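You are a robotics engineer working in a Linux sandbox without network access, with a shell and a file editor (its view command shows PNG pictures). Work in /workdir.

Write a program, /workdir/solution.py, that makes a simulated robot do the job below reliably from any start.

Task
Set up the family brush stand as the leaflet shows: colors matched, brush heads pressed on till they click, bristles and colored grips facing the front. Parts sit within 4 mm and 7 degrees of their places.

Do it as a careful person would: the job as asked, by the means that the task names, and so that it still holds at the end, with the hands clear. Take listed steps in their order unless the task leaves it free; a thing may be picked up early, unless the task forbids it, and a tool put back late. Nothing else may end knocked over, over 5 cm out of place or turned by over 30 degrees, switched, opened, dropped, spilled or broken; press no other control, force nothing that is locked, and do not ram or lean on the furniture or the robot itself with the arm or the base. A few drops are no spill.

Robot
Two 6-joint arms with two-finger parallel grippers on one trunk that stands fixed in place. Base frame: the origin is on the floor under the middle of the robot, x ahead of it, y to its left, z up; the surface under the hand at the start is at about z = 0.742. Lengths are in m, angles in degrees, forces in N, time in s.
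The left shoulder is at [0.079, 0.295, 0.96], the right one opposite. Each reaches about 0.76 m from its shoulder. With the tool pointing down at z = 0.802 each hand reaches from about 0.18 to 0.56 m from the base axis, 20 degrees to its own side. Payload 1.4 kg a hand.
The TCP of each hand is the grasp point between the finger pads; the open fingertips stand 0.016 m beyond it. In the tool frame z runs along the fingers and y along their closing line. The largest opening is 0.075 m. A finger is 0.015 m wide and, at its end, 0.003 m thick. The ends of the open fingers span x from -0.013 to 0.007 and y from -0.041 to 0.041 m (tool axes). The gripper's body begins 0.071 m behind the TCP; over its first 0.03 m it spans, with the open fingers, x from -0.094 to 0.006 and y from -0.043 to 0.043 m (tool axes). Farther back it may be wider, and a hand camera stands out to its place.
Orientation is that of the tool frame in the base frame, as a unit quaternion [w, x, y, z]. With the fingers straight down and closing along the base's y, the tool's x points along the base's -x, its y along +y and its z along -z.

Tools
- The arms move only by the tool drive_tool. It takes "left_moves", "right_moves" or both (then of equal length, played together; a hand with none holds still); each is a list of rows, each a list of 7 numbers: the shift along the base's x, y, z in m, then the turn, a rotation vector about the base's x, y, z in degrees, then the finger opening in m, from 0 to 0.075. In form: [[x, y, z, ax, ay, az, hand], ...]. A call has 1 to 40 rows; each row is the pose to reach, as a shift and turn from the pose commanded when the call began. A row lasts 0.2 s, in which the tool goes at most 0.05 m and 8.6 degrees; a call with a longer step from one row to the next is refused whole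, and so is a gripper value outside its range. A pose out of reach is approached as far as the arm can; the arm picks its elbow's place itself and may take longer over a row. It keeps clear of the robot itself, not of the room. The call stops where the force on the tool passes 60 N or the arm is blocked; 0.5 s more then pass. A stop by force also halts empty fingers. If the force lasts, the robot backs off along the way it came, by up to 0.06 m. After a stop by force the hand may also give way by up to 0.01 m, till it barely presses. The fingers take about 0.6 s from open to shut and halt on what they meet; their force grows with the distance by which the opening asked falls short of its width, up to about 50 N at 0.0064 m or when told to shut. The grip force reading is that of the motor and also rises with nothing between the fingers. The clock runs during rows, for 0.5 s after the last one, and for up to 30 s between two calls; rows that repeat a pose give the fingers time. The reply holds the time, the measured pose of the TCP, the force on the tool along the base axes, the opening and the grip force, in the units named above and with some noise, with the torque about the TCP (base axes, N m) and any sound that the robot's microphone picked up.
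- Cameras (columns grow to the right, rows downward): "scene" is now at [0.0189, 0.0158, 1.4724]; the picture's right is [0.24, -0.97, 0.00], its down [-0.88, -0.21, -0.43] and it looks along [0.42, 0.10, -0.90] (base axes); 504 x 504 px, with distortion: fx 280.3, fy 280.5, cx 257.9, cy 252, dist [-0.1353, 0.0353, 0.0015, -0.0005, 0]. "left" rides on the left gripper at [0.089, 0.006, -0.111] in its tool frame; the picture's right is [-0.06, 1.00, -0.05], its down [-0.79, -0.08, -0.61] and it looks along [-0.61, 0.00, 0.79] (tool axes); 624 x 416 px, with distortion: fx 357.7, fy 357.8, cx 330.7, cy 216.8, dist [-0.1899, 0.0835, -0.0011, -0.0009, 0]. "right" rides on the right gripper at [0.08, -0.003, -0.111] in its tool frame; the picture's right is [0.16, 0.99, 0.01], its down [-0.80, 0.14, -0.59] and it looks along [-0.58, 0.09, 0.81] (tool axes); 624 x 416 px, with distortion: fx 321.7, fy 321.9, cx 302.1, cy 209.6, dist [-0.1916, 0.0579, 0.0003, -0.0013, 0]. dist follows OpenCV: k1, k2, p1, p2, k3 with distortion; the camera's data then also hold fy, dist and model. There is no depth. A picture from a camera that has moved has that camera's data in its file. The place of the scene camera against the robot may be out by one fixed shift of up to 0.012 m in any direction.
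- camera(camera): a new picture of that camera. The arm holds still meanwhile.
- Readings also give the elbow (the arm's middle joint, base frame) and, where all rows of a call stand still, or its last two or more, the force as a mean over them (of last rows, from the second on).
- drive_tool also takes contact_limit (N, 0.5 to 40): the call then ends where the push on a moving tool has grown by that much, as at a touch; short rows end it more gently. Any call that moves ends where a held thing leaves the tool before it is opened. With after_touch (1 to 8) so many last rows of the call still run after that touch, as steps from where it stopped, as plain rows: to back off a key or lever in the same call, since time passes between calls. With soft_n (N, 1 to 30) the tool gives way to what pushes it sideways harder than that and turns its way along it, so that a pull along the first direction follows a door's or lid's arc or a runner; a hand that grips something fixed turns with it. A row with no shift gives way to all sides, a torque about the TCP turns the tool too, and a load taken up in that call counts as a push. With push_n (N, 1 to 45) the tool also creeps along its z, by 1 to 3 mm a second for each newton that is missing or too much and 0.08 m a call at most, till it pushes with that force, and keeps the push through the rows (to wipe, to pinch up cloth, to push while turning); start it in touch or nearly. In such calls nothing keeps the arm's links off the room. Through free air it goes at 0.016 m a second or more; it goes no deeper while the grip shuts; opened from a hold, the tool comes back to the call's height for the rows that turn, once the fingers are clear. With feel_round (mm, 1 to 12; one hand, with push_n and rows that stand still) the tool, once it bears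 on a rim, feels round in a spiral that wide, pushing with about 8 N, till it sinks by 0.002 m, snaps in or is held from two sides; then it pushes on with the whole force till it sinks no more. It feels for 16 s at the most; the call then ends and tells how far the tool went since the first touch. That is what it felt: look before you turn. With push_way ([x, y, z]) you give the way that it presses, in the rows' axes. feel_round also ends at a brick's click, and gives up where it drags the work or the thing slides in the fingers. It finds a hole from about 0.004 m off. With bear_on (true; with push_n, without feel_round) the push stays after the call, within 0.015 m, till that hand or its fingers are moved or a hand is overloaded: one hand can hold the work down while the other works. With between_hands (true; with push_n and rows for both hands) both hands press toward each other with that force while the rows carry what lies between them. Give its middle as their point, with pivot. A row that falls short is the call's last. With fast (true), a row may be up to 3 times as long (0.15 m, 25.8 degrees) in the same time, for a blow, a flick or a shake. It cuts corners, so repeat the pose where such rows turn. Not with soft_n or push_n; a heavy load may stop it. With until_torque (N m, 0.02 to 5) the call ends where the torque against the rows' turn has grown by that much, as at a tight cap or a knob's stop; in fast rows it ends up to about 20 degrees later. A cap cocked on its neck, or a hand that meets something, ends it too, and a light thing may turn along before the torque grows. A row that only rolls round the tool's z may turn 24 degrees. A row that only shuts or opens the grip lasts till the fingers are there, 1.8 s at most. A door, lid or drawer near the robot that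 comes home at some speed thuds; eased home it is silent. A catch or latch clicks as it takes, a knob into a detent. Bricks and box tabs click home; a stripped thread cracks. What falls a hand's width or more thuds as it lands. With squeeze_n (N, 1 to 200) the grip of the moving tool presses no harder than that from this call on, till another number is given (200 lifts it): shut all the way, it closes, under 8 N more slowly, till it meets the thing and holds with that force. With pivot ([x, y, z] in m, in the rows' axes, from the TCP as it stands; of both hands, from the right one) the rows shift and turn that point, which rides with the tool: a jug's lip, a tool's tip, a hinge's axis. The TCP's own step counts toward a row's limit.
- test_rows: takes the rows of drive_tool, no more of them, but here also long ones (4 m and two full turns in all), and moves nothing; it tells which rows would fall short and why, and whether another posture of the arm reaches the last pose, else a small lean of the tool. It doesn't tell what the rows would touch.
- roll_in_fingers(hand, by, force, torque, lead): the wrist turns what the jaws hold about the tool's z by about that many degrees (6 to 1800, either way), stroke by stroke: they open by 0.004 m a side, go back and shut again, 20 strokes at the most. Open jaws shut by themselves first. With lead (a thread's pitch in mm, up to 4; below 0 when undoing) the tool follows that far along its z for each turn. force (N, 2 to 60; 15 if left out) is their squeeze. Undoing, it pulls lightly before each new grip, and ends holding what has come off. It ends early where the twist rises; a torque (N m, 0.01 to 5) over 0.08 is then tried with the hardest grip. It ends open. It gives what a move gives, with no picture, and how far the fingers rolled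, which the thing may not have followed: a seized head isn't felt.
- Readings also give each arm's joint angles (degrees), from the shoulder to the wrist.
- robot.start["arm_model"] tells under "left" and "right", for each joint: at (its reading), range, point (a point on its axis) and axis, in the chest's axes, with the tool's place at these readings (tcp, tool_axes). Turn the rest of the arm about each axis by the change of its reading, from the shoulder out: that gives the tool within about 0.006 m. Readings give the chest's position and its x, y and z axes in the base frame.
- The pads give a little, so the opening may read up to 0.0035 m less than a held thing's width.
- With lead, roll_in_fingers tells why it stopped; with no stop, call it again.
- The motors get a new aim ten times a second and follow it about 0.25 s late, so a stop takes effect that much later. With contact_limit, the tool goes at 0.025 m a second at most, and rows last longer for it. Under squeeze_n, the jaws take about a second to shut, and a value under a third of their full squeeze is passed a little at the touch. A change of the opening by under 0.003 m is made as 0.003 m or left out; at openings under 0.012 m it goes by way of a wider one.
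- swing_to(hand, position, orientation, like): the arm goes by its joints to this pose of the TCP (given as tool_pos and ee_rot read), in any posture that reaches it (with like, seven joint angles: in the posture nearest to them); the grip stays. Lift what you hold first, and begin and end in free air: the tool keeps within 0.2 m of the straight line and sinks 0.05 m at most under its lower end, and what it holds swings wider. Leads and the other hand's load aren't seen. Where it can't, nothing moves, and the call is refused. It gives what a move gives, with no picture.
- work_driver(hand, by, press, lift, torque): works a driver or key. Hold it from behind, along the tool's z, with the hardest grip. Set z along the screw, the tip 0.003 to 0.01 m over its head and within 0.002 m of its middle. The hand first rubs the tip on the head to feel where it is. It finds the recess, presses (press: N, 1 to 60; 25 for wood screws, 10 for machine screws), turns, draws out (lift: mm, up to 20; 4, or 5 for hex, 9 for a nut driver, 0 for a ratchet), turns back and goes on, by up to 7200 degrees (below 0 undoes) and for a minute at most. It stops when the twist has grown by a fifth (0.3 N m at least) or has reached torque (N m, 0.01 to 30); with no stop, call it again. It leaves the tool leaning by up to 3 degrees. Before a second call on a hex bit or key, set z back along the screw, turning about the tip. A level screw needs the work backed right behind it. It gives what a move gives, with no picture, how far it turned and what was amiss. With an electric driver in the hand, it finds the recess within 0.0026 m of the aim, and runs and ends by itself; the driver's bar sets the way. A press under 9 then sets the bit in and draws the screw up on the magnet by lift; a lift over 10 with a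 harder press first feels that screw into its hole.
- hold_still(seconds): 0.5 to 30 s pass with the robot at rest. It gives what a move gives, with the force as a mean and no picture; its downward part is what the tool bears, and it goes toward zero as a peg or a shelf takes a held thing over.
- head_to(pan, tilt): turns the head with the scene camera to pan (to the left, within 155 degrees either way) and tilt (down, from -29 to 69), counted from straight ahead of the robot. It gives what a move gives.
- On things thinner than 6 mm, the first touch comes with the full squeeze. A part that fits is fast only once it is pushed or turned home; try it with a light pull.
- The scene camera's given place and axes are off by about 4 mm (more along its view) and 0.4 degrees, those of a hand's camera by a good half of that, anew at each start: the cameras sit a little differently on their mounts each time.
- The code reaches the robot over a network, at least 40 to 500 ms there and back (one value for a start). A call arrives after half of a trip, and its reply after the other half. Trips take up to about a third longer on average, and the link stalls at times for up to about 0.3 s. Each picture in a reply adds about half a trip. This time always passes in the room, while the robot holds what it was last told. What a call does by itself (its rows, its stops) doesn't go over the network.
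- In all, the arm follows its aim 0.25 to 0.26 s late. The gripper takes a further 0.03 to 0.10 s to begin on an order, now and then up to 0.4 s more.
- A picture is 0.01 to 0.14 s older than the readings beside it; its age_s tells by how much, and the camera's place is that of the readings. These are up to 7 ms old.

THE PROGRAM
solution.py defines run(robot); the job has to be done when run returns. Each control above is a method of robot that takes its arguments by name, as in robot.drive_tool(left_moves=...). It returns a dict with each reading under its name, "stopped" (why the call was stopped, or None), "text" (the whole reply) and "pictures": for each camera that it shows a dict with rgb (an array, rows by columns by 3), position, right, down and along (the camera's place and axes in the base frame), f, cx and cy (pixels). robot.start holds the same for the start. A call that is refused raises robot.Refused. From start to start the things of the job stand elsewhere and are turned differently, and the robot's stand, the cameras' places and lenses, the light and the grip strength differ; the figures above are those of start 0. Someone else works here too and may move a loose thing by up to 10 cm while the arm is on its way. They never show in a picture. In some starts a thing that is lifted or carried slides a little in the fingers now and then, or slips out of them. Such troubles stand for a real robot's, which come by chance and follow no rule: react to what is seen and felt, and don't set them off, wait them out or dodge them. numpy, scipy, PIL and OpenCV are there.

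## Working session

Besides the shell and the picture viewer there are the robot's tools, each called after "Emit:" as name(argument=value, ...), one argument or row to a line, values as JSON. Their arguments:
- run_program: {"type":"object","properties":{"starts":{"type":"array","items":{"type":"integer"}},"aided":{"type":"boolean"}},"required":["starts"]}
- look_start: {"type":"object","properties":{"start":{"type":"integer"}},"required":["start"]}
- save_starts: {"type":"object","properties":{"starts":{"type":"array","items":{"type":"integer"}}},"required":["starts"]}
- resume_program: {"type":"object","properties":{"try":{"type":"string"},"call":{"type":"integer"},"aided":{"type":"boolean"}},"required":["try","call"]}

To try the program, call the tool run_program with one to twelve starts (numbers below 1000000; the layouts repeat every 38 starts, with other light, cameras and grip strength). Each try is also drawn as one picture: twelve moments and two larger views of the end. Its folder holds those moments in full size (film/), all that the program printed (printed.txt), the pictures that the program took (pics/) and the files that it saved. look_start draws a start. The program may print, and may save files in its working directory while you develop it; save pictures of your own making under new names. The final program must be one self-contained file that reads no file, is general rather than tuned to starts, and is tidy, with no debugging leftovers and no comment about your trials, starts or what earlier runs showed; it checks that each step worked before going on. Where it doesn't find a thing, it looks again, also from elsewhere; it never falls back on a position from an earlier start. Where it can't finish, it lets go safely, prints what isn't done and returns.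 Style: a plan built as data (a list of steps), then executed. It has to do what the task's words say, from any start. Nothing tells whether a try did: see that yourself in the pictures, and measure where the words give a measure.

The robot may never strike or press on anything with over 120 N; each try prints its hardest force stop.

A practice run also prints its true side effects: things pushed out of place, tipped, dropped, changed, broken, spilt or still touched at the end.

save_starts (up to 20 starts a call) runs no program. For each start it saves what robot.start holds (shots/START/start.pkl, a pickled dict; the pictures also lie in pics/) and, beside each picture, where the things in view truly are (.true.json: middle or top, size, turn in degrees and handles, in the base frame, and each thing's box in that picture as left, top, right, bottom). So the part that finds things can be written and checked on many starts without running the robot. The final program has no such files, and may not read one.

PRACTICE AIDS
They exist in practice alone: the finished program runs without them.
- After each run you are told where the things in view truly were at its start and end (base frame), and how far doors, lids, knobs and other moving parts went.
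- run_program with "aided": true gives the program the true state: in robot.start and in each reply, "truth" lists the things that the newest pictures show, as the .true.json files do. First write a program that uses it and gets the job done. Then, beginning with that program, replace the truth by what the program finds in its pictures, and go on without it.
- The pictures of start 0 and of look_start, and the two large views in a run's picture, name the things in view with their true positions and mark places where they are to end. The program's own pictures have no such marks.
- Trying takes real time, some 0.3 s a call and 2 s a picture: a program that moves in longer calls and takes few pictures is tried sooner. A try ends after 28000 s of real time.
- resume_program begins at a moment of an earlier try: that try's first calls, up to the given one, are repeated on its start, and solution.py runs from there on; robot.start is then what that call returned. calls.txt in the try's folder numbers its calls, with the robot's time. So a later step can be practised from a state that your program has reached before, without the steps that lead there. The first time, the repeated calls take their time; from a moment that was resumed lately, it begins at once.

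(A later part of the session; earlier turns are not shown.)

```bash
cd /workdir && cat src/p8_planning.py
```

```text
# ---------------------------------------------------------------- planning

class Hold:
    """How a kind of thing is held, how deep it sits in its place and how much play it has there.

    heights maps those of the fingertips over the thing's foot to a cost. widths maps the hand's
    azimuth against the thing to the thing's width; a round thing has one width for all azimuths.
    """

    def __init__(self, heights, widths, squeeze, depth, play, bite=0, leans=(0,), room=8):
        self.heights, self.squeeze, self.bite, self.leans = heights, squeeze, bite, leans
        self.depth, self.play, self.room = depth, play, room
        self.widths = widths if isinstance(widths, dict) else dict.fromkeys(np.arange(0, 360, 7.5), widths)


HOLDS = {'floss': Hold({24: 0, 33: 2}, {0: 44, 90: 18, 180: 44, 270: 18}, squeeze=15, depth=12, play=0.8),
         'saucer': Hold({7.3: 0}, 56, squeeze=12, depth=5, play=0.5),
         'cup': Hold({56: 0}, 55, squeeze=10, depth=12, play=2, bite=3),
         'handle': Hold({35: 8, 55: 0, 72: 0, 88: 0}, 28, squeeze=30, depth=18, play=0.5, bite=6),
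         'ring': Hold({0.8: 0, 4.8: 10}, 18, squeeze=10, depth=30, play=0.4, leans=(0, 5, 10, 15)),
         'head': Hold({6: 0, 14: 3}, dict.fromkeys(range(0, 360, 6), 14), squeeze=25, depth=22, play=0.2, room=13)}
HOOK = Hold({4.2: 0}, 0, squeeze=10, depth=0, play=0, room=0)
PITCHES = np.arange(0, 91, 5)
# The cost of a head's grasp by the angle between its bristles and the fingers' faces. The head has ten sides:
# it may roll if it is held by two edges, and a finger turns it if it meets the bristles aslant.
ROLL_COSTS = {0: 2.5, 6: 2, 12: 0.6, 18: 0, 24: 0.6, 30: 3, 36: 14, 54: 14, 60: 6, 66: 3, 90: 2}
TRAVEL_ROOM, LIFT, HOVER = 28, 32, 14
# Balls that cover the forearm and the wrist, by the number of their joint's frame.
ARM_BALLS = {2: [(135, 0, 60, 30, 0), (190, 0, 60, 30, 0)],
             3: [(0, 0, 0, 44, 0), (50, 0, -25, 38, 0), (70, 0, -72, 44, 0)]}


def hand_balls(arm):
    """Rows of x, y, z, radius and finger side for balls that cover the hand, with its fingers shut."""
    balls = []
    for z in (15, 8, 0, -11.6, -22, -32, -42, -55, -69):
        back, thick = (np.interp(-z, -FINGER[:, 0], FINGER[:, k]) for k in (1, 2))
        radius = thick / 2
        for x in np.linspace(FINGER_FRONT - 0.6 * radius, back + 0.6 * radius, 3 if z > 5 else 5):
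            balls += [(x, side * radius, min(z, 14), radius, side) for side in (1, -1)]
    balls += [(-44 - side * x, side * 21, -72, 9, side) for x in (30, 44) for side in (1, -1)]
    balls += [(x, y, -86, 18, 0) for x in (-81, -56, -31, -6) for y in (-30, 0, 30)]
    balls += [(-44, 0, z, 33, 0) for z in (-115, -140, -166, -195)]
    lens = carry(arm.camera.local(), [0, 0, -5])
    return np.array(balls + [(*lens, 20, 0)] + [(x, lens[1], -125, 13, 0) for x in (5, 30, 55)])


def thing_balls(thing, frame):
    """Balls that cover a thing at that pose."""
    if thing.height > 3 * thing.radius:
        points, radius = np.outer(np.linspace(thing.radius / 2, thing.height - thing.radius, 12), UP), thing.radius
    else:
        points, radius = on_round(*grid(np.arange(0, 360, 30), [thing.radius], [0, thing.height])), 0
    return np.c_[carry(frame, points), np.tile([radius, 0], (len(points), 1))]


def trunk_distance(points):
    """How far the points are from the robot's trunk and from its shoulders."""
    x, y, z = points[..., 0], np.abs(points[..., 1]), points[..., 2]
    trunk = np.maximum(np.maximum(x - 173, y - 440), z - 870)
    return np.minimum(trunk, np.maximum(np.hypot(x - 60, y - 300) - 75, z - 1030))


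def clearance(world, tools, balls, gaps, ignore=None, over=None):
    """The least distance between the hand and anything else, for each of the tool's poses.

    With over, only what stands higher than that counts, and the rims of the trays.
    """
    local = balls[:, :3] + np.multiply.outer(np.multiply.outer(gaps, balls[:, 4]), [0, 0.5, 0])
    points = carry(tools, local)
    room = points[..., 2] - (0 if over else world.table() + world.unknown_height(points))
    room = np.minimum(room, trunk_distance(points))
    for thing in world.located():
        if thing is not ignore and not thing.in_hand():
            frame = thing.pose()
            near = norm(points - thing.middle()) < np.hypot(1.42 * thing.radius, thing.height / 2) + 70
            inside = carry(inverse(frame), points[near])
            for solid in thing.bodies:
                rim = over and solid.colour == 'teal'
                if rim or not (over and upright(frame) and carry(frame @ solid.at, solid.high)[2] < over):
                    room[near] = np.minimum(room[near], solid.distance(inside, TRAY_RIM if rim else 0))
    return (room - balls[:, 3]).min(-1)


def arm_clearance(world, arm, tools, balls, gaps, ignore=None):
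    """Like clearance, for the hand together with its wrist and forearm."""
    frames = links(arm.side, arm.solve(tools))
    rooms = [clearance(world, arm.floor() @ frames[k], np.array(covers), 0) for k, covers in ARM_BALLS.items()]
    return np.minimum(clearance(world, tools, balls, gaps, ignore), np.min(rooms, 0))


def viewpoint(world, arm, target, distance, azimuth, pitch):
    """The free pose of the tool that comes nearest to that view of the target, and how far it falls short."""
    farther, aside, steeper, roll = grid([0, -40, 20, 45, 80, 130, 200], np.arange(-180, 180, 12),
                                         np.arange(0, 71, 10) - pitch, [0, 50, -50, 100, -100])
    sight = arm.camera.local() @ turn(0, 12.4)
    axes = aim(azimuth + aside, pitch + steeper) @ pose(axes=sight[:3, :3])
    tools = pose(target) @ axes @ turn(2, roll) @ shift(z=-distance - farther) @ inverse(sight)
    shortfall = (farther / 50) ** 2 + (aside / 30) ** 2 + (steeper / 20) ** 2 + np.abs(roll) / 30
    reached = np.nonzero(joint_margin(arm.solve(tools)) > 3)[0]
    for batch in np.array_split(reached[shortfall[reached].argsort()], 8):
        free = batch[arm_clearance(world, arm, tools[batch], hand_balls(arm), 75) > 22] if len(batch) else ()
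        if len(free):
            return shortfall[free[0]], tools[free[0]]
    return np.inf, None


def route(world, arm, goal):
    """Joint angles to pass through on the way to goal, so that the hand keeps away from everything."""
    balls = np.vstack([hand_balls(arm)] + ([thing_balls(arm.held, arm.held.local())] if arm.held else []))
    ends = arm.poses([arm.q, goal])
    end_rooms = arm_clearance(world, arm, ends, balls, arm.gap)

    def cost(a, b):
        length = norm(np.subtract(b, a) * [9, 9, 6, 4, 3, 2])
        tools = arm.poses(np.linspace(a, b, int(length / 18) + 3))
        from_ends = norm(norm((tools[:, None] - ends) * [70, 70, 70, 1]))
        wanted = np.minimum((end_rooms - 2 + 0.2 * from_ends).min(1), TRAVEL_ROOM)
        lack = wanted - arm_clearance(world, arm, tools, balls, arm.gap)
        return length + 40 + 20 * max(lack.max(), 0) ** 2, length

    direct, length = cost(arm.q, goal)
    if direct < length + 100:
        return [goal]
    vias = []
    for tool in (ends[0], ends[1], arm.poses((arm.q + goal) / 2)):
        outward = unit((tool[:3, 3] - shoulder(arm.side)) * [1, 1, 0])
        for up, back, lean in zip(*grid([20, 70, 130, 200], [0, 70, 160], [0, 25])):
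            q = arm.solve(nudge(tool, np.r_[up * UP - back * outward, lean * np.cross(outward, UP)]))
            if joint_margin(q) > 1:
                vias.append(q)
    leaving, arriving = ([cost(end, via)[0] for via in vias] for end in (arm.q, goal))
    choices = [(direct, [goal])] + [(a + b, [via, goal]) for a, b, via in zip(leaving, arriving, vias)]
    if min(total for total, _ in choices) > length + 500:
        heights = links(arm.side, vias)[-1][:, 2, 3] if vias else 0
        firsts, seconds = (np.argsort(costs - 3 * heights)[:7] for costs in (leaving, arriving))
        choices += [(leaving[i] + cost(vias[i], vias[j])[0] + arriving[j], [vias[i], vias[j], goal])
                    for i in firsts for j in seconds]
    total, path = min(choices, key=lambda choice: choice[0])
    if total > length + 7000:
        raise Trouble('there is no free way for the hand')
    return path


class Grasps:
    """All the ways for an arm to hold a thing at a given pose, with a cost for each.

    The arrays run over azimuth (against the thing), pitch and height. With reverse, the hand
    comes from the thing's foot.
    """

    def __init__(self, world, arm, thing, frame, lift, reverse=False, hold=None):
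        hold = hold or HOLDS[thing.kind]
        self.arm, self.thing, self.azimuths = arm, thing, np.array(list(hold.widths))
        azimuth, pitch, height = np.meshgrid(self.azimuths, PITCHES, list(hold.heights), indexing='ij')
        self.widths = np.array(list(hold.widths.values()))[:, None, None] + 0 * pitch
        self.openings = np.minimum(self.widths + 2 * hold.room, 75)
        self.grasps = (turn(2, azimuth) @ shift(hold.bite * np.sin(pitch * RAD), 0, height + 8 * reverse)
                       @ turn(0, 180 * reverse) @ aim(0, pitch)
                       @ shift(-np.interp(pitch, [0, 45], [1.4, 6.4]), 0, -FINGER[0, 0]))
        self.backs = np.minimum((thing.radius + 22) / np.sin(np.maximum(pitch, 1) * RAD),
                                (thing.height - height + max(hold.depth, 22)) / np.cos(pitch * RAD))
        tools = frame @ self.grasps
        stations = np.array([tools @ shift(z=-part * self.backs) for part in (0, 0.5, 1)] + [shift(z=lift) @ tools])
        angles = arm.solve(stations)
        self.costs = np.full(pitch.shape, np.inf)
        chosen = (joint_margin(angles).min(0) > 1.5) & (np.abs(tools[..., 2, 1]) < 0.3) & (tools[..., 2, 2] < 0.05)
        if chosen.any():
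            self.costs[chosen] = (self.tightness(world, frame, stations[:, chosen], chosen)
                                  + self.awkwardness(angles[:, chosen]) + self.blindness(world, frame, tools[chosen]))
        self.costs += list(hold.heights.values()) + ((pitch - 20) / 50) ** 2
        if thing.kind == 'head':    # the fingers hide a head that lies in line with them
            self.costs += np.interp(pitch, [0, 20], [2.5, 0])
        if not upright(frame):      # both fingertips have to stay over the table
            self.costs += (tools[..., 2, 1] * self.openings / 2) ** 2
        self.rolling = (thing.kind == 'head') * np.interp(np.abs(wrap(azimuth + 90, 180)), *zip(*ROLL_COSTS.items()))
        for failure in thing.failures:
            self.costs += 6 * (norm(norm(tools[..., :3, :3] - failure[:3, :3])) < 0.45)

    def tightness(self, world, frame, stations, chosen):
        """The cost of coming near other things, or of pinching one of them too."""
        thing, balls, gaps = self.thing, hand_balls(self.arm), self.openings[chosen]
        tips, body = (balls[:, 2] > -5) & (balls[:, 4] != 0), balls[balls[:, 4] == 0]
        roots = balls[~tips & (balls[:, 4] != 0)]
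        floor = frame[2, 3] if upright(frame) else world.table() + world.support(frame[:3, 3])
        rooms = [arm_clearance(world, self.arm, station, balls[~tips], gaps, thing) for station in stations]
        rooms += [clearance(world, stations[0], balls[tips], gaps - less, thing, floor + 5.5) + less / 8
                  for less in np.outer([0, 0.5, 1], gaps - self.widths[chosen])]
        rooms += [2.5 * (clearance(world, stations[0], roots, self.widths[chosen], thing, floor + 5.5) - 1.5)]
        rooms += [(solid.distance(carry(self.grasps[chosen], body[:, :3])) - body[:, 3]).min(1) + 3
                  for solid in thing.bodies]
        room = np.min(rooms, 0)
        return np.where(room > 0.5, 60 / np.clip(room, 0.5, 16) ** 1.5, np.inf)

    @staticmethod
    def awkwardness(angles):
        """The cost of joints near their ends, of a stretched arm and of a bent wrist."""
        stretch, bend = np.maximum(65 - angles[..., 2].min(0), 0) / 15, (angles[0, :, 4] - 90) / 55
        return 6 / joint_margin(angles).min(0) + stretch ** 2 + bend ** 2 + bend ** 4 + (angles[0, :, 5] / 90) ** 2

    def blindness(self, world, frame, tools):
        """The cost of holding the thing so that the camera does not see it, or what is under it."""
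        camera = self.arm.camera
        below = carry(inverse(tools @ camera.local()) @ frame, [-HOLDS[self.thing.kind].depth * UP])[:, 0]
        sight = np.linspace([*camera.local()[:3, 3], 0, 0], [0, 0, FINGER[0, 0], 0, 0], 10)[2:-2]
        hidden = 1 - clearance(world, tools, sight, 0, self.thing, frame[2, 3] + 20) / 10
        return 5 * np.clip((-below[:, 1] / below[:, 2] - camera.scope) / 0.2, 0, 1) + 6 * np.clip(hidden, 0, 1)

    def best(self, costs):
        return self.pick(np.unravel_index(costs.argmin(), costs.shape))

    def pick(self, index):
        return Grasp(self.arm, self.grasps[index], self.widths[index], self.backs[index], self.openings[index])


class Grasp:
    """The tool's pose in the thing's frame, the thing's width, and the length and opening of the approach."""

    def __init__(self, arm, tool, width, back, opening):
        self.arm, self.tool, self.width, self.back, self.opening = arm, tool, width, back, opening


class Transfers:
    """The best ways to carry a thing between two poses, one for each turn that it may be left with."""

    def __init__(self, thing, here, there):
        self.here, self.turns = here, here.azimuths
        self.costs, self.picks = np.full(len(self.turns), np.inf), {}
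        for k in np.nonzero(here.widths[:, 0, 0] == here.widths[0, 0, 0])[0]:
            arrival = np.roll(there.costs + there.rolling, -k, 0)
            for lean in HOLDS[thing.kind].leans:
                skip = lean // PITCHES[1]
                costs = here.costs[:, :len(PITCHES) - skip] + arrival[:, skip:] + 0.9 * lean
                if costs.min() < self.costs[k]:
                    self.costs[k], self.picks[k] = costs.min(), (np.unravel_index(costs.argmin(), costs.shape), lean)

    def pick(self, k):
        """The grasp, and the thing's pose against its goal at the end."""
        index, lean = self.picks[k]
        azimuth = self.turns[index[0]]
        return self.here.pick(index), turn(2, azimuth + self.turns[k]) @ turn(1, -lean) @ turn(2, -azimuth)


def turning_cost(thing, angles):
    left = np.abs(wrap(angles, SYMMETRY[thing.kind])) if thing.kind in SYMMETRY else 0 * angles
    return np.where(left > 1, np.inf if thing.kind == 'floss' else 3.5 + left / 25, 0)


def inland(world, points):
    """How far each point lies inside the area that the trays and the stand span, where the table is sure to be."""
    corners = [carry(thing.pose(), thing.bodies[-1].high * np.c_[(*grid([1, -1], [1, -1], [0]),)])[:, :2]
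               for thing in world.located() if thing.kind in ('tray', 'stand')]
    hull = cv2.convexHull(np.vstack(corners).astype(np.float32))
    return np.array([cv2.pointPolygonTest(hull, (x, y), True) for x, y, _ in points])


def free_spots(world, thing):
    """Level places with room for the thing; the roomiest come first."""
    others, spots = [other for other in world.located() if other is not thing], []
    places = np.c_[(*grid(np.arange(200, 650, 15), np.arange(-500, 500, 15), [world.table()]),)]
    for place in places[inland(world, places) > thing.radius + 10]:
        levels = world.support(place + on_round(np.arange(0, 360, 60), thing.radius + 20, 0))
        if not np.ptp(levels) and levels[0] < DECK:
            spot = place + levels[0] * UP
            room = min(solid.distance(carry(inverse(other.pose()), spot + 10 * UP)) for other in others
                       for solid in other.bodies[:-1 if other.kind == 'tray' else None])
            spots += [(room, spot)] * int(room > thing.radius + 20)
    apart = []
    for _, spot in sorted(spots, key=lambda item: -item[0]):
        if all(norm(spot - other) > 65 for other in apart):
            apart.append(spot)
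    return apart


def standing_poses(world, thing):
    return [pose(place) @ turn(2, angle) for place in free_spots(world, thing)
            for angle in range(0, 180, 20 if thing.kind == 'floss' else 180)]


def lying_poses(world, thing):
    """Free poses to lay a fallen thing down in, so that it can be taken from another side."""
    poses, balls = [], thing_balls(thing, np.eye(4))
    for place in [] if upright(thing.pose()) else free_spots(world, thing):
        for frame in pose(place) @ turn(2, np.arange(0, 360, 45)) @ lying(thing):
            points = carry(frame, balls[:, :3])
            if (not np.ptp(world.support(points)) and inland(world, points).min() > 15
                    and clearance(world, frame, balls, 0, thing, place[2] + 5.5) > 8):
                poses.append(frame)
    return poses[::len(poses) // 60 + 1]


class Stop:
    """A pose of a thing on its way. onward is the cost of the rest of the way, for each turn that it may have there."""

    def __init__(self, world, thing, frame, lift=LIFT):
        self.thing, self.frame, self.onward = thing, frame, np.inf
        self.grasps = {(arm, reverse): Grasps(world, arm, thing, frame, lift, reverse)
                       for arm in world.arms.values() for reverse in {False, not upright(frame)}}

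    def ways(self, stops):
        """For each stop and way to hold the thing: the costs by its turn here and the added turn, and the transfers."""
        for stop in stops:
            for key in self.grasps.keys() & stop.grasps.keys():
                if max(self.grasps[key].costs.min(), stop.grasps[key].costs.min(), np.min(stop.onward)) < np.inf:
                    transfers = Transfers(self.thing, self.grasps[key], stop.grasps[key])
                    turns = np.arange(len(transfers.turns))
                    yield transfers.costs + stop.onward.take(turns[:, None] + turns, mode='wrap'), transfers, stop


def plan_carry(world, thing, goal):
    """How to carry the thing toward goal: the grasp, the ending, and the spot to set it down at first, if any."""
    start, end = Stop(world, thing, thing.pose()), Stop(world, thing, goal, HOLDS[thing.kind].depth + HOVER)
    end.onward = turning_cost(thing, np.array(list(HOLDS[thing.kind].widths)))
    # A head has to stand somewhere first, to be turned the right way.
    stops = [end] if upright(start.frame) or thing.kind != 'head' else []
    options = list(start.ways(stops))
    for poses, following in ((standing_poses, [end]), (lying_poses, stops)):
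        if min((costs[0].min() for costs, _, _ in options), default=np.inf) > (16 if poses is standing_poses else 45):
            added = [Stop(world, thing, frame) for frame in poses(world, thing)]
            for stop in added:
                for costs, _, _ in stop.ways(following):
                    stop.onward = np.minimum(stop.onward, costs.min(1) + 5)
            stops += added
            options += start.ways(added)
    costs, transfers, stop = min(options, key=lambda option: option[0][0].min(), default=([[np.inf]], None, None))
    if np.min(costs[0]) == np.inf:
        raise HemmedIn(f'neither hand can bring the {thing.name} to its place')
    return *transfers.pick(costs[0].argmin()), None if stop is end else stop.frame


def plan_stroke(world, thing, angle):
    """The best grasp to turn a thing in its place toward angle, and how far it can turn it."""
    way, best = int(np.sign(angle)), (0, None, 0)
    for arm in world.arms.values():
        grasps = Grasps(world, arm, thing, thing.pose(), 3)
        costs, step = grasps.costs, grasps.azimuths[1]
        for count in range(1, int(abs(angle) / step) + 2):
            costs = np.maximum(costs, np.roll(grasps.costs, -way * count, 0))
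            amount = min(count * step, abs(angle))
            worth = 1 / np.ceil(abs(angle) / amount) / ((costs + grasps.rolling).min() + 4)
            if worth > best[0]:
                best = (worth, grasps.best(costs + grasps.rolling), way * amount)
    if not best[1]:
        raise Trouble(f'neither hand can turn the {thing.name}')
    return best[1:]


def plan_draw(world, ring):
    """For a ring that is too hemmed in to be gripped: how to hook it, and the shift that frees it."""
    start, middle = ring.pose(), np.array([[0, 0, ring.height / 2, ring.radius, 0]])
    arm = min(world.arms.values(), key=lambda arm: norm(ring.place() - shoulder(arm.side)))
    options = [(min(Grasps(world, either, ring, start, LIFT).costs.min() for either in (arm, arm.other)), None, None)]
    if options[0][0] > 12:
        hooks = Grasps(world, arm, ring, start, LIFT, hold=HOOK)
        for way in on_round(*grid(np.arange(0, 360, 15), [14, 28], [0])):
            frames = shift(*np.linspace(0, way, 6).T) @ start
            rooms = clearance(world, frames, middle, 0, ring, start[2, 3] + 3)
            if rooms.min() > min(rooms[0] - 0.5, 3):
                costs = np.maximum(hooks.costs, Grasps(world, arm, ring, frames[-1], LIFT, hold=HOOK).costs)
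                costs += ((PITCHES[:, None] - 40) / 4) ** 2
                grip = Grasps(world, arm, ring, frames[-1], LIFT).costs.min()
                options.append((5 + costs.min() / 3 + norm(way) / 30 + grip, hooks.best(costs), way))
    return min(options, key=lambda option: option[0])[1:]


def leaning(thing, angle):
    """The pose of a held thing that leans away from the hand, against the point under it."""
    frame = nudge(np.eye(4), np.r_[0, 0, 0, angle * unit(np.cross(UP, thing.local()[2, :3]))])
    balls = thing_balls(thing, frame)
    return shift(*-balls[:, :2].mean(0), (balls[:, 3] - balls[:, 2]).max()) @ frame


def plan_rest(world, thing, grasp, origin):
    """Where to set a held thing down: upright on the nearest free spot, back where it was, or else leaning."""
    arm, places = grasp.arm, sorted(free_spots(world, thing), key=lambda place: norm(place - thing.place()))
    standing = [(pose(place) @ turn(2, np.arange(0, 360, 10)), 3) for place in places]
    tilted = [(spots @ leaning(thing, angle), least) for angle in range(15, 91, 15) for spots, least in standing]
    for spots, least in standing + [(origin[None], -1)] + tilted:
        tools = spots @ inverse(thing.local())
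        margin = np.min([joint_margin(arm.solve(shift(z=up) @ tools)) for up in (0, LIFT)], 0)
        merit = np.minimum(margin, arm_clearance(world, arm, shift(z=8) @ tools, hand_balls(arm), grasp.opening))
        if merit.max() > least:
            return spots[(merit + 0.01 * margin).argmax()]
    return origin
```

```bash
cd /workdir && sed -n 1,330p src/p9_skills.py
```

```text
# ---------------------------------------------------------------- looking

HEAD_VIEWS = [(3, 58), (20, 55), (-15, 55), (3, 45), (3, 68)]
# Distance, azimuth (against the line from the shoulder) and pitch of the views for a search.
SEARCH_VIEWS = [(370, 0, 10), (360, 35, 20), (360, -35, 20), (290, 15, 0), (290, -60, 20), (290, 60, 20)]


class Scout:
    """Moves the hands about and finds things with the cameras."""

    def __init__(self, robot):
        self.robot, self.world = robot, World(robot)
        self.arms, self.picture = list(self.world.arms.values()), None
        self.parked = set()

    def look(self, arm):
        self.picture = self.world.shoot(arm.camera)
        return self.world.study(self.picture)

    def go(self, arm, tool, opening):
        """Takes a hand to a pose. Its fingers change their gap at the end of the way that has room for it."""
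        goal, gaps = arm.trace([tool])[0], np.linspace(arm.gap, opening, 5)[:, None]
        room_here, room_there = clearance(self.world, np.array([arm.pose(), tool]), hand_balls(arm), gaps).min(0)
        if opening != arm.opening and room_here > min(room_there, 15):
            arm.grip(opening)
        arm.follow(route(self.world, arm, goal), 110 if arm.held else 170)
        if opening != arm.opening:
            arm.grip(opening)
        if arm.adrift:
            arm.resume()

    def park(self, arm):
        if arm not in self.parked:
            side = SIDES[arm.side]
            self.go(arm, shift(285, 440 * side, 1025) @ aim(28 * side, 25), arm.opening)
            self.parked.add(arm)

    def clear_hands(self):
        for arm in self.arms:
            self.park(arm)

    def travel(self, arm, tool, opening=None):
        self.park(arm.other)
        self.parked.discard(arm)
        self.go(arm, tool, arm.opening if opening is None else opening)

    def view(self, arm, target, distance, swing, pitch):
        """Looks at a place with one hand's camera. Returns the matches, or None if there is no such view."""
        azimuth = heading(target - shoulder(arm.side)) + swing + RANDOM.uniform(-8, 8)
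        tool = viewpoint(self.world, arm, target, distance, azimuth, pitch)[1]
        if tool is not None:
            with suppress(Trouble):
                self.travel(arm, tool, 75)
                return self.look(arm)
        return None

    def inspect(self, thing, azimuth=None, pitch=25, distance=190):
        """Looks at a thing from close by, with the hand that has the better view. Tells whether it is there."""
        target, options = thing.middle(), []
        for arm in self.arms:
            way = heading(target - shoulder(arm.side)) + RANDOM.uniform(-40, 40) if azimuth is None else azimuth
            shortfall, tool = viewpoint(self.world, arm, target, distance + thing.radius, way, pitch)
            options.append((shortfall + (arm in self.parked), arm, tool))
        _, arm, tool = min(options, key=lambda option: option[0])
        if tool is None:
            raise Trouble(f'there is no view of the {thing.name}')
        self.travel(arm, tool, 75)
        match = self.look(arm).get(thing)
        return bool(match and match.good)

    def overlook(self, things):
        """Looks for large things with the scene camera."""
        self.clear_hands()
        for pan, dip in HEAD_VIEWS:
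            self.robot.head_to(pan=pan, tilt=dip)
            picture = self.world.shoot(self.world.overview)
            self.world.study(picture)
            for thing in things:
                if not thing.known:
                    self.world.find(picture, thing, np.array([700 if thing.kind == 'leaflet' else 440, 70]),
                                    480 if thing.kind == 'tray' else 280)
            if all(thing.known for thing in things):
                return

    def spot(self, things, centre, radius):
        """Looks for the things in the last picture, and drops finds that it does not bear out."""
        for thing in things:
            if thing.known and not thing.holder and thing.missed >= np.clip(thing.seen, 1, 2):
                thing.known = False
            if not thing.known:
                self.world.find(self.picture, thing, centre, radius)

    def search(self, things, centre, radius, views=SEARCH_VIEWS):
        """Looks at a place from several sides, till each of the missing things has been seen there a few times."""
        centre, missing = np.r_[centre[:2], self.world.table() + 10], [thing for thing in things if not thing.known]
        arm = min(self.arms, key=lambda arm: norm(centre - shoulder(arm.side)))
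        for view in views:
            if all(thing.known and thing.seen > 2 for thing in missing):
                break
            if self.view(arm, centre, *view) is not None:
                self.spot(missing, centre, radius)
        for thing in missing:
            if thing.known and thing.seen < 2:
                thing.known = self.recognise(thing)

    def search_everywhere(self, things):
        for centre in zip(*grid([340, 530], [30, -200, 260, -420, 480])):
            self.search(things, np.array(centre), 200, SEARCH_VIEWS[1:4])
        for thing in things:
            if not thing.known:
                raise Trouble(f'the {thing.name} is nowhere to be seen')

    def survey(self):
        """Finds all the things of the job."""
        world = self.world
        for kind in ('leaflet', 'stand', 'tray', 'tray', 'cup', 'floss', 'saucer', 'head', 'head', 'head'):
            world.add(kind)
        for colour in COLOURS:
            world.add('handle', colour)
            world.add('ring', colour)
        self.overlook(world.named('leaflet', 'stand', 'tray'))
        stand = world.named('stand')[0]
        for arm, kinds in zip(self.arms, (('cup', 'floss', 'handle'), ('saucer', 'ring', 'head'))):
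            if stand.known:
                self.view(arm, stand.place(), 370, 20, 25)
            trays = [tray for tray in world.named('tray') if tray.known]
            for tray in sorted(trays, key=lambda tray: -SIDES[arm.side] * tray.place()[1]):
                self.search(world.named(*kinds), tray.place(), 220)
        self.search_everywhere([thing for thing in world.things if thing.kind not in SCENERY])
        for tray in trays:
            world.furnish(tray, min(world.named('handle', 'head'), key=lambda t: norm(t.place() - tray.place())).kind)

    def recognise(self, thing):
        """Tells whether the thing is at or near the place where it should be."""
        in_place = [(25, 190, 0), (-10, 170, 0), (10, 210, 0)][:3 if thing.seated() else 1]
        for pitch, distance, leeway in in_place + [(25, 240, 3), (25, 170, 5)]:
            thing.loosen([leeway] * 6 if thing.radius < 50 else [leeway, leeway, 0, 0, 0, leeway / 2])
            if self.inspect(thing, pitch=pitch, distance=distance):
                thing.missed = 0
                return True
        return False

    def verify(self, thing):
        """Looks whether a thing and what bears it are still there. What is not, counts as lost."""
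        if thing.seated():
            self.verify(thing.holder)
        for tray in self.world.named('tray'):
            if tray.known and norm(tray.place() - thing.place()) < tray.radius + 20:
                tray.loosen([10, 10, 0, 0, 0, 3])
        if thing.located() and not self.recognise(thing):
            thing.pass_to(None)
            thing.known = False

    def relocate(self):
        """Finds the things again that are no longer where they were seen, or were taken for one that is alike."""
        for pair in combinations(self.world.named('head'), 2):
            if all(head.located() for head in pair) and norm(pair[0].middle() - pair[1].middle()) < 10:
                min(pair, key=Thing.seated).known = False
        for thing in self.world.things:
            if thing.located() and thing.missed > 2 and thing.kind not in SCENERY:
                self.verify(thing)
        for thing in self.world.things:
            if not thing.known and thing.kind not in SCENERY:
                self.search([thing], thing.place(), MOVED_BY + thing.height)
                if not thing.known and thing.kind == 'stand':
                    self.overlook([thing])
                if not thing.known and thing.kind == 'ring':
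                    self.look_on_handle(thing)
                self.search_everywhere([thing])

    def look_on_handle(self, ring):
        """Looks whether a ring sits on its handle, wherever it was thought to be."""
        handle = self.world.named(f'{ring.colour} handle')[0]
        if handle.located() and self.inspect(handle):
            self.world.suppose(self.picture, ring, handle, shift(z=SHOULDER))

    def read_turn(self, thing):
        """Looks at a handle's grip or a head's bristles till it is clear which way they face."""
        raised = thing.place()[2] > self.world.table() + SHOULDER
        pitch, distance, wanted = (35, 180, 1) if thing.kind == 'handle' else (-20 if raised else 10, 150, 2)
        thing.readings = 0
        for count, swing in enumerate((25, -25, 60, -60, 0, 100, -100)):
            self.inspect(thing, yaw(thing.pose()) + 90 + swing, pitch, distance)
            if thing.kind == 'head' and not thing.seated() and not (count and thing.readings):
                self.world.read_bristles(self.picture, thing)
            if thing.missed > 1 and not thing.seated():
                thing.known = False
                raise Trouble(f'the {thing.name} is not where it was')
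            if thing.readings >= wanted and thing.doubt() < 1.5:
                return


# ---------------------------------------------------------------- handling

FIT_LENGTH = 14         # a head has to be pressed over the last part of its way
EDGE_TO_FLAT = 0.55     # and is at least this much wider across its edges than across its sides
PRESS_FORCES = (17, 24, 31, 38, 45, 52)
TURN_SLACK, TURN_LIMIT = 3.5, 7
RETRIES = {Trouble: 8, HemmedIn: 2, Stuck: 0}
# Where to try to put a thing in, along and across the line of sight.
TRIALS = [(0, 0), (0, 0), (2, 0), (-2, 0), (0, 2), (0, -2), (4, 0), (-4, 0)]


class Seat:
    """A place for a thing, given against the thing that bears it, or a spot to stand it on."""

    def __init__(self, bearer, offset):
        self.bearer, self.offset = bearer, offset

    def pose(self):
        if not self.bearer:
            return self.offset
        to_front = turn(2, -yaw(self.bearer.local()) if self.bearer.seated() else 0)
        return self.bearer.pose() @ to_front @ self.offset

    def height(self, thing):
        return thing.place()[2] - self.pose()[2, 3]

    def holds(self, thing):
        off = inverse(self.pose()) @ thing.pose()
        return norm(off[:2, 3]) < 3 and abs(off[2, 3]) < 2.6 and tilt(off) < (12 if thing.kind == 'ring' else 4)

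    def guides(self, thing):
        off = inverse(self.pose()) @ thing.pose()
        return norm(off[:2, 3]) < 6 and -10 < off[2, 3] < 0.75 * HOLDS[thing.kind].depth and tilt(off) < 15

    def keeps(self, thing):
        """Whether the thing is far enough in to stay there if it is let go. A head may lean with its handle."""
        if thing.kind == 'head':
            return norm(thing.place() - self.pose()[:3, 3]) < 15 and self.height(thing) < FIT_LENGTH - 3
        return self.guides(thing)

    def turn_left(self, thing):
        """The turn that would make the thing face the front."""
        return wrap(yaw(self.pose()) - yaw(thing.pose()), SYMMETRY[thing.kind]) if thing.kind in SYMMETRY else 0


class Worker(Scout):
    """Picks things up and puts them in their places."""

    def __init__(self, robot):
        super().__init__(robot)
        self.seats, self.turns_left = {}, {}
        self.goal, self.attempt, self.last_grasp, self.taken_from = None, None, None, None

    def confirm(self, arm, thing, frame):
        """Checks that the thing and its neighbours are still where they were when the grasp was planned."""
        doubt, matches = thing.doubt(), self.look(arm)
        for other, match in matches.items():
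            loose = other is not thing and not other.holder and other.kind not in SCENERY
            if loose and not match.good and match.quality < 0.25 and match.count > 60 and match.share > 0.5:
                other.missed += 3
                arm.rise(LIFT)
                raise Trouble(f'the {other.name} is not where it was')
        match, change = matches.get(thing), difference(thing.pose(), frame)
        if match and match.share > 0.3 and not match.good and match.quality < 0.5 or norm(change[:3]) > 12:
            thing.missed += 3
            raise Trouble(f'the {thing.name} is not where it was')
        if norm(change[3:]) > 15 or thing.doubt() > doubt + 5:
            raise Trouble(f'the {thing.name} may have turned')

    def reach(self, thing, grasp):
        """Brings the fingers to the thing, going by the pictures."""
        arm, frame = grasp.arm, thing.pose()
        self.attempt = frame @ grasp.tool
        self.travel(arm, self.attempt @ shift(z=-grasp.back), grasp.opening)
        for back in (0.4 * grasp.back, 2):
            self.confirm(arm, thing, frame)
            self.last_grasp, self.taken_from = grasp, thing.pose()
            arm.glide(thing.pose() @ grasp.tool @ shift(z=-back), 30)
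        self.look(arm)
        arm.settle(thing.pose() @ grasp.tool, [1.3, 1.3, 1.2, 3, 3, 4], tries=6)
        if norm(difference(thing.pose() @ grasp.tool, arm.pose()) / [5, 5, 4.5, 10, 10, 15]) > 1:
            raise Trouble(f'the fingers do not get to the {thing.name}')

    def grasp(self, thing, grasp):
        arm = grasp.arm
        self.reach(thing, grasp)
        arm.grip(0, HOLDS[thing.kind].squeeze)
        if abs(arm.gap - grasp.width) > 4.5:
            thing.missed += 3
            raise Trouble(f'the fingers missed the {thing.name}')
        spin = 2.5 if thing.kind == 'handle' else 1
        thing.loosen([0.8, 0.8, 0.4, 1.2, 1.2, spin] if upright(thing.pose()) else [2, 2, 1, 3, 3, 3])
        self.taken_from = thing.pose()
        thing.pass_to(arm)
        self.centre_in_fingers(thing)
        self.look(arm)

    def centre_in_fingers(self, thing):
        """Tells the filter that the thing's axis lies midway between the pads. Bristles push a head's top aside."""
        state, local = self.world.state, thing.local()
        state.loosen(thing.slots, [0, 2, 0, 0, 0, 0])
        level = (PADS - local[:3, 3]) @ local[:3, 2]
        arms = np.outer([level - 15, level + 15], local[:3, 2])
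        rows = state.pick(thing.slots, np.array([lever(arm)[1] for arm in arms]))
        lean = np.clip(1.5 * local[1, 1], -1, 1) * (thing.kind == 'head' and local[2, 2] < 0)
        state.tell(rows, np.array([-0.8, 0.8]) * lean - local[1, 3] - arms[:, 1], [0.3, 0.3])

    def still_held(self):
        return self.last_grasp.arm.gap > 0.6 * self.last_grasp.width

    def watch(self, thing):
        """Checks that the thing is still in the fingers and looks how it sits there."""
        if not self.still_held():
            raise Trouble(f'the {thing.name} has slipped out of the fingers')
        return self.look(thing.holder)

    def lift(self, thing):
        """Lifts the held thing. If it sat on a handle or a tray's rim and that comes up too, it is put back."""
        self.bring(thing, shift(z=LIFT) @ thing.pose())
        for other, match in self.watch(thing).items():
            origin = carry(inverse(other.pose()), self.taken_from[:3, 3])[:2]
            on_rim = other.kind == 'tray' and abs(max(np.abs(origin) - other.bodies[-1].high[:2])) < 5
            if match.quality < 0.4 and (on_rim or other.kind == 'handle' and other.seated() and norm(origin) < 6):
                self.bring(thing, self.taken_from)
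                self.release()
                raise (Stuck if on_rim else Trouble)(f'the {thing.name} is stuck on the {other.name}')

    def release(self):
        grasp, self.last_grasp = self.last_grasp, None
        arm, thing = grasp.arm, grasp.arm.held
        arm.relax()
        if thing:
            thing.pass_to(None)
            thing.loosen([1, 1, 1.5, 1.5, 1.5, 3])
        arm.grip(grasp.opening)
        arm.back_off(grasp.back)
```

```bash
cd /workdir && sed -n 330,610p src/p9_skills.py; cat src/pa_plan.py
```

```text
        arm.back_off(grasp.back)
        match = self.look(arm).get(thing)
        if thing and not (match and match.good):
            thing.missed += 3

    def bring(self, thing, frame, speed=30, force=0.0):
        if norm(difference(frame, thing.pose())[3:]) > 30:
            raise Trouble(f'the {thing.name} has swung in the fingers')
        thing.holder.glide(frame @ inverse(thing.local()), speed, force)

    def line_up(self, thing, seat, offset, tolerance):
        """Holds the thing at an offset from its seat, going by the pictures."""
        limits = [tolerance, tolerance, 1.6, 2.5, 2.5, 1.6 if thing.kind in SYMMETRY else 6]
        for _ in range(3):
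            self.watch(thing)
            goal = pose(offset) @ seat.pose()
            if norm(difference(goal, thing.pose()) / limits) < 1.2:
                break
            thing.holder.settle(goal, limits, thing.local(), 8)

    def sink(self, thing, seat, height, leeway, forces):
        """Lowers the thing straight down to a height over its seat, and tells whether it got there."""
        for force in forces:
            self.bring(thing, shift(z=height - seat.height(thing)) @ thing.pose() if height else seat.pose(), 12, force)
            if seat.height(thing) < height + leeway + 1:
                self.watch(thing)
            if seat.height(thing) < height + leeway:
                return True
        return False

    def hover(self, thing, lowest):
        """Carries the held thing to that pose, or higher if the arm gets there."""
        arm, tools = thing.holder, shift(z=np.array([18, 9, 0])) @ lowest @ inverse(thing.local())
        self.travel(arm, tools[np.minimum(joint_margin(arm.solve(tools)), 3).argmax()])
        self.watch(thing)

    def insert(self, thing, seat):
        """Brings the held thing into its seat; a head only as far as it goes without pressing."""
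        arm, depth = thing.holder, HOLDS[thing.kind].depth
        place = seat.bearer.place()
        self.hover(thing, shift(z=depth + HOVER) @ seat.pose())
        along, start = unit((thing.place() - arm.camera.pose()[:3, 3]) * [1, 1, 0]), depth
        for count, (ahead, aside) in enumerate(TRIALS):
            offset = ahead * along + aside * np.cross(UP, along) + (start + 3) * UP
            self.bring(thing, pose(offset) @ seat.pose())
            self.line_up(thing, seat, offset, 0.6)
            if seat.bearer.missed > 1 or norm(seat.bearer.place() - place) > 15:
                seat.bearer.missed += 3
                raise Trouble(f'the {seat.bearer.name} is not where it was')
            entered = depth < 8 or start < depth - 8 or self.sink(thing, seat, depth - 8, 4, (0.3, 3))
            if entered and HOLDS[thing.kind].play > 1:
                self.line_up(thing, seat, 0.5 * UP, 0.7)
                if seat.height(thing) < 1.8:
                    return
            if entered and (thing.kind == 'head' or self.sink(thing, seat, 0, 2.8, (2, 5)) or count > 1):
                return
            start = seat.height(thing) if entered else depth
        raise Trouble(f'the {thing.name} does not go in')

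    def press(self, head, seat):
        """Presses a head onto its shaft, harder each time, till it clicks."""
        arm, clicks, tool = head.holder, head.holder.clicks, inverse(head.local())
        arm.grip(0, 200)
        for peak in PRESS_FORCES:
            forces = np.r_[np.arange(3, peak, 3), peak, peak, np.arange(peak - 5, 1, -5), 1, 0, 0]
            heights = np.interp(np.maximum.accumulate(forces), [3, 14], [FIT_LENGTH - 2, 1.5])
            heights = np.minimum(heights, max(seat.height(head), 0))
            tool[2, 3] = inverse(head.local())[2, 3]    # on its shaft the head can only slide lengthwise
            with suppress(Trouble):                     # the arm stalls when the head is home
                arm.bear(shift(z=heights) @ seat.pose() @ tool, forces)
            self.watch(head)
            if arm.clicks > clicks:
                return
            if not seat.guides(head):
                raise Trouble('the head has tipped')
        if abs(seat.height(head)) > 1:
            raise Trouble('the head does not click')

    def stand_on(self, thing, spot):
        """Stands the held thing on a free spot."""
        seat = Seat(None, spot)
        self.travel(thing.holder, shift(z=LIFT) @ spot @ inverse(thing.local()))
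        self.watch(thing)
        self.bring(thing, shift(z=5) @ spot)
        self.touch_down(thing, seat)

    def touch_down(self, thing, seat):
        """Sets the held thing down. A ring is let go just short of that, or the fingers would drag the tray."""
        self.line_up(thing, seat, 2.5 * UP, 1.2)
        if thing.kind != 'ring':
            self.sink(thing, seat, -0.5, 2.5, (0.7, 2))
        self.release()
        self.world.rest(thing)

    def twist(self, thing, angle):
        """Turns a thing where it stands, as far toward angle as one grasp allows."""
        grasp, amount = plan_stroke(self.world, thing, angle)
        bearer, start = thing.holder, pose(thing.local()[:3, 3]) @ turn(2, yaw(thing.local()))
        self.grasp(thing, grasp)
        angles = np.linspace(0, amount, int(abs(amount) / 4) + 2)
        for part in np.array_split(angles, int(abs(amount) / 45) + 1):
            tools = shift(z=2.5) @ Seat(bearer, start).pose() @ turn(2, part) @ inverse(thing.local())
            grasp.arm.follow(grasp.arm.line(tools[0]) + grasp.arm.trace(tools[1:]), 60)
            if part[-1] != amount:
                self.watch(thing)
        self.touch_down(thing, Seat(bearer, start @ turn(2, amount)))

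    def draw_out(self, ring):
        """Hooks a ring that lies in a tight place with the shut fingertips, and draws it into the open."""
        hook, way = plan_draw(self.world, ring)
        if hook:
            inside, hook.tool = hook.tool, shift(z=8) @ hook.tool
            self.reach(ring, hook)
            hook.arm.glide(ring.pose() @ inside, 15)
            ring.base = pose(way) @ ring.base
            hook.arm.glide(ring.pose() @ inside, 15, 0.5)
            ring.loosen([5, 5, 0.5, 1, 1, 0])
            self.release()
            if not self.inspect(ring):
                ring.missed += 3
                raise Trouble(f'the {ring.name} has not followed the fingers')

    def advance(self, thing, seat):
        """Does one thing that brings a part nearer to sitting in its seat."""
        self.world.rest(thing)
        if not upright(thing.pose()):
            if self.inspect(thing) and thing.kind == 'head':
                self.world.read_bristles(self.picture, thing)
        elif thing.kind == 'head':
            self.read_turn(thing)
        elif thing.kind == 'ring' and not seat.guides(thing):
            self.draw_out(thing)
        on_shaft = thing.kind == 'head' and seat.guides(thing)
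        if on_shaft:
            if abs(seat.turn_left(thing)) > 10:
                return self.twist(thing, seat.turn_left(thing))
            grasp = plan_stroke(self.world, thing, 1)[0]
        else:
            grasp, ending, spot = plan_carry(self.world, thing, seat.pose())
            if thing.kind == 'head' and spot is None and abs(yaw(ending)) > 1:
                return self.twist(thing, -yaw(ending))
        self.grasp(thing, grasp)
        gap = grasp.arm.gap
        if not on_shaft:
            self.lift(thing)
            if spot is not None:
                return self.stand_on(thing, spot @ ending)
            self.insert(thing, Seat(seat.bearer, seat.offset @ ending))
        if thing.kind == 'head':
            if gap - grasp.arm.gap > EDGE_TO_FLAT:
                raise Trouble('the head has rolled in the fingers')
            self.press(thing, seat)
        seat.bearer.loosen([0.4, 0.4, 0, 0, 0, 1 if seat.bearer.seated() else 0.1])
        self.release()
        if thing.kind == 'head':
            self.fasten(thing, seat)

    def fasten(self, thing, seat):
        """Tells the filter that the thing stands upright in its seat and moves with what bears it."""
        state, play, lean = self.world.state, HOLDS[thing.kind].play, max(tilt(thing.pose()) - 3, 0.5)
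        thing.pass_to(seat.bearer)
        thing.loosen([0.3, 0.3, 0.7, lean, lean, 0])
        errors = difference(seat.offset @ turn(2, yaw(thing.local())), thing.local())
        state.tell(state.pick(thing.slots[:5]), errors[:5], [play, play, 0.2, 0.12, 0.12])
        self.seats[thing] = seat

    def work_on(self, thing, seat):
        """Does what the part needs next, and tells whether it is finished."""
        if not thing.seated():
            for look in [self.inspect] + [self.look_on_handle] * (thing.kind == 'ring'):
                if not seat.holds(thing) and norm(thing.place() - seat.pose()[:3, 3]) < 15:
                    look(thing)
            if not seat.holds(thing) or thing.kind == 'head' and thing not in self.seats:
                self.advance(thing, seat)
                return False
            self.fasten(thing, seat)
        return thing.kind != 'handle' or self.turn_to_front(thing)

    def turn_to_front(self, handle):
        """Tells whether a handle, and its head if it has one, face the front. If not, it turns them."""
        parts = [handle] + [head for head in self.world.named('head') if head.holder is handle]
        if abs(self.seats[handle].turn_left(handle)) < 20 + 2 * handle.doubt():
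            for part in parts:
                self.read_turn(part)
        turns = [self.seats[part].turn_left(part) for part in parts]
        if abs(np.mean(turns)) < max(TURN_SLACK - np.ptp(turns) / 4, 0.6):
            self.turns_left[handle] = np.abs(turns).max()
            return True
        self.twist(handle, np.mean(turns))
        return False

    def unseat_shifted(self):
        """Takes the parts that are seen to lean or to have left their seats off the list of fitted ones."""
        for thing, seat in self.seats.items():
            if thing.seated() and thing.kind != 'head' and not seat.holds(thing):
                thing.pass_to(None)
                thing.loosen([1, 1, 1, 2, 2, 2])

    def fit(self, thing, seat):
        """Gets one part into its seat, facing the front. Parts that have left their seats are put back first."""
        part, mishaps = thing, 0
        for _ in range(30):
            self.attempt = None
            try:
                self.recover()
                self.relocate()
                self.relocate()     # the search for one thing may show that another has moved
                self.unseat_shifted()
                part, self.goal = next((job for job in self.seats.items() if not job[0].seated()), (thing, seat))
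                if self.work_on(part, self.goal) and part is thing:
                    return
            except Trouble as trouble:
                mishaps += 1
                if self.attempt is not None and (self.last_grasp or mishaps > 1):
                    part.failures.append(self.attempt)
                if mishaps > RETRIES[type(trouble)]:
                    raise
        raise Trouble(f'the {part.name} does not sit right')

    def parts_for(self, name, seat):
        """The part that already belongs to the seat, or else all those of that name that have no seat yet."""
        parts = self.world.named(name)
        return [p for p in parts if self.seats.get(p) is seat] or [p for p in parts if p not in self.seats]

    def assemble(self, *parts):
        """Fits parts that are given as (name, name of the bearer, place on the bearer).

        The farthest place comes first. A part that is hemmed in waits for the others, which may be in its way.
        """
        jobs = {Seat(self.world.named(bearer)[0], shift(*place)): name for name, bearer, place in parts}
        put_off = Counter()
        while jobs:
            ranks = {(thing, seat): (put_off[thing], -seat.pose()[0, 3], norm(thing.place() - seat.pose()[:3, 3]))
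                     for seat, name in jobs.items() for thing in self.parts_for(name, seat)}
            thing, seat = min(ranks, key=ranks.get)
            try:
                self.fit(thing, seat)
                del jobs[seat]
            except HemmedIn:
                put_off[thing] += 1
                if put_off[thing] > 2:
                    raise

    def check(self, *kinds):
        """Looks at the fitted parts of those kinds once more, and puts right what has shifted."""
        for thing in self.world.named(*kinds):
            if not self.recognise(thing):
                thing.missed += 3
            self.fit(thing, self.seats[thing])

    def judge_heads(self):
        for handle, angle in self.turns_left.items():
            if angle > TURN_LIMIT:
                raise Trouble(f'the bristles on the {handle.name} are out of line with its grip')
        if sum(arm.clicks for arm in self.arms) < len(self.world.named('head')):
            raise Trouble('a head has gone down without a click')

    def recover(self):
        """Gets the hand empty and free after something has gone wrong."""
        if not self.last_grasp:
            return
        thing, seat, lost = self.last_grasp.arm.held, self.goal, not self.still_held()
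        if thing and not lost and not seat.keeps(thing) and norm(thing.place() - self.taken_from[:3, 3]) > 6:
            thing.holder.rise(LIFT)
            return self.stand_on(thing, plan_rest(self.world, thing, self.last_grasp, self.taken_from))
        self.release()
        if thing and lost and norm(thing.place()[:2] - seat.pose()[:2, 3]) < 12:
            height, lean = (FIT_LENGTH, 16) if thing.kind == 'head' else (0, 2)
            thing.put(pose(seat.pose()[:3, 3] + height * UP) @ turn(2, yaw(thing.pose())), [3, 3, 5, lean, lean, 10])
            thing.missed = 3
        elif thing and lost:
            thing.known = False

    def give_up(self):
        """Lets go safely and takes the hands away."""
        for action in (self.recover, self.clear_hands):
            try:
                action()
            except (Trouble, self.robot.Refused) as trouble:
                print(f'The hands may not be clear, because {trouble}.')


# ---------------------------------------------------------------- the job

PLAN = [
    ('find the stand and the parts', 'survey', []),
    ('floss into its slot', 'assemble', [('floss', 'stand', (SLOT, 0, DECK))]),
    ('saucer into its circle', 'assemble', [('saucer', 'stand', (CIRCLE, 0, DECK))]),
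    ('cup onto the saucer', 'assemble', [('cup', 'saucer', (0, 0, SAUCER_FLOOR))]),
    ('handles into their sockets, grips to the front', 'assemble',
     [(f'{colour} handle', 'stand', (SOCKETS[colour], 0, DECK)) for colour in COLOURS]),
    ('rings onto their handles', 'assemble',
     [(f'{colour} ring', f'{colour} handle', (0, 0, SHOULDER)) for colour in COLOURS]),
    ('grips still to the front', 'check', ['handle']),
    ('heads pressed on, bristles to the front', 'assemble',
     [('head', f'{colour} handle', (0, 0, COLLAR)) for colour in COLOURS]),
    ('everything still in place', 'check', ['handle', 'head', 'ring', 'floss', 'saucer', 'cup']),
    ('each head has clicked, in line with its grip', 'judge_heads', []),
    ('hands clear', 'clear_hands', []),
]


def run(robot):
    worker = Worker(robot)
    for number, (_, action, arguments) in enumerate(PLAN):
        try:
            getattr(worker, action)(*arguments)
        except (Trouble, robot.Refused) as trouble:
            print(f'Stopped because {trouble}. Not done:', '; '.join(step[0] for step in PLAN[number:]))
            worker.give_up()
            return
```

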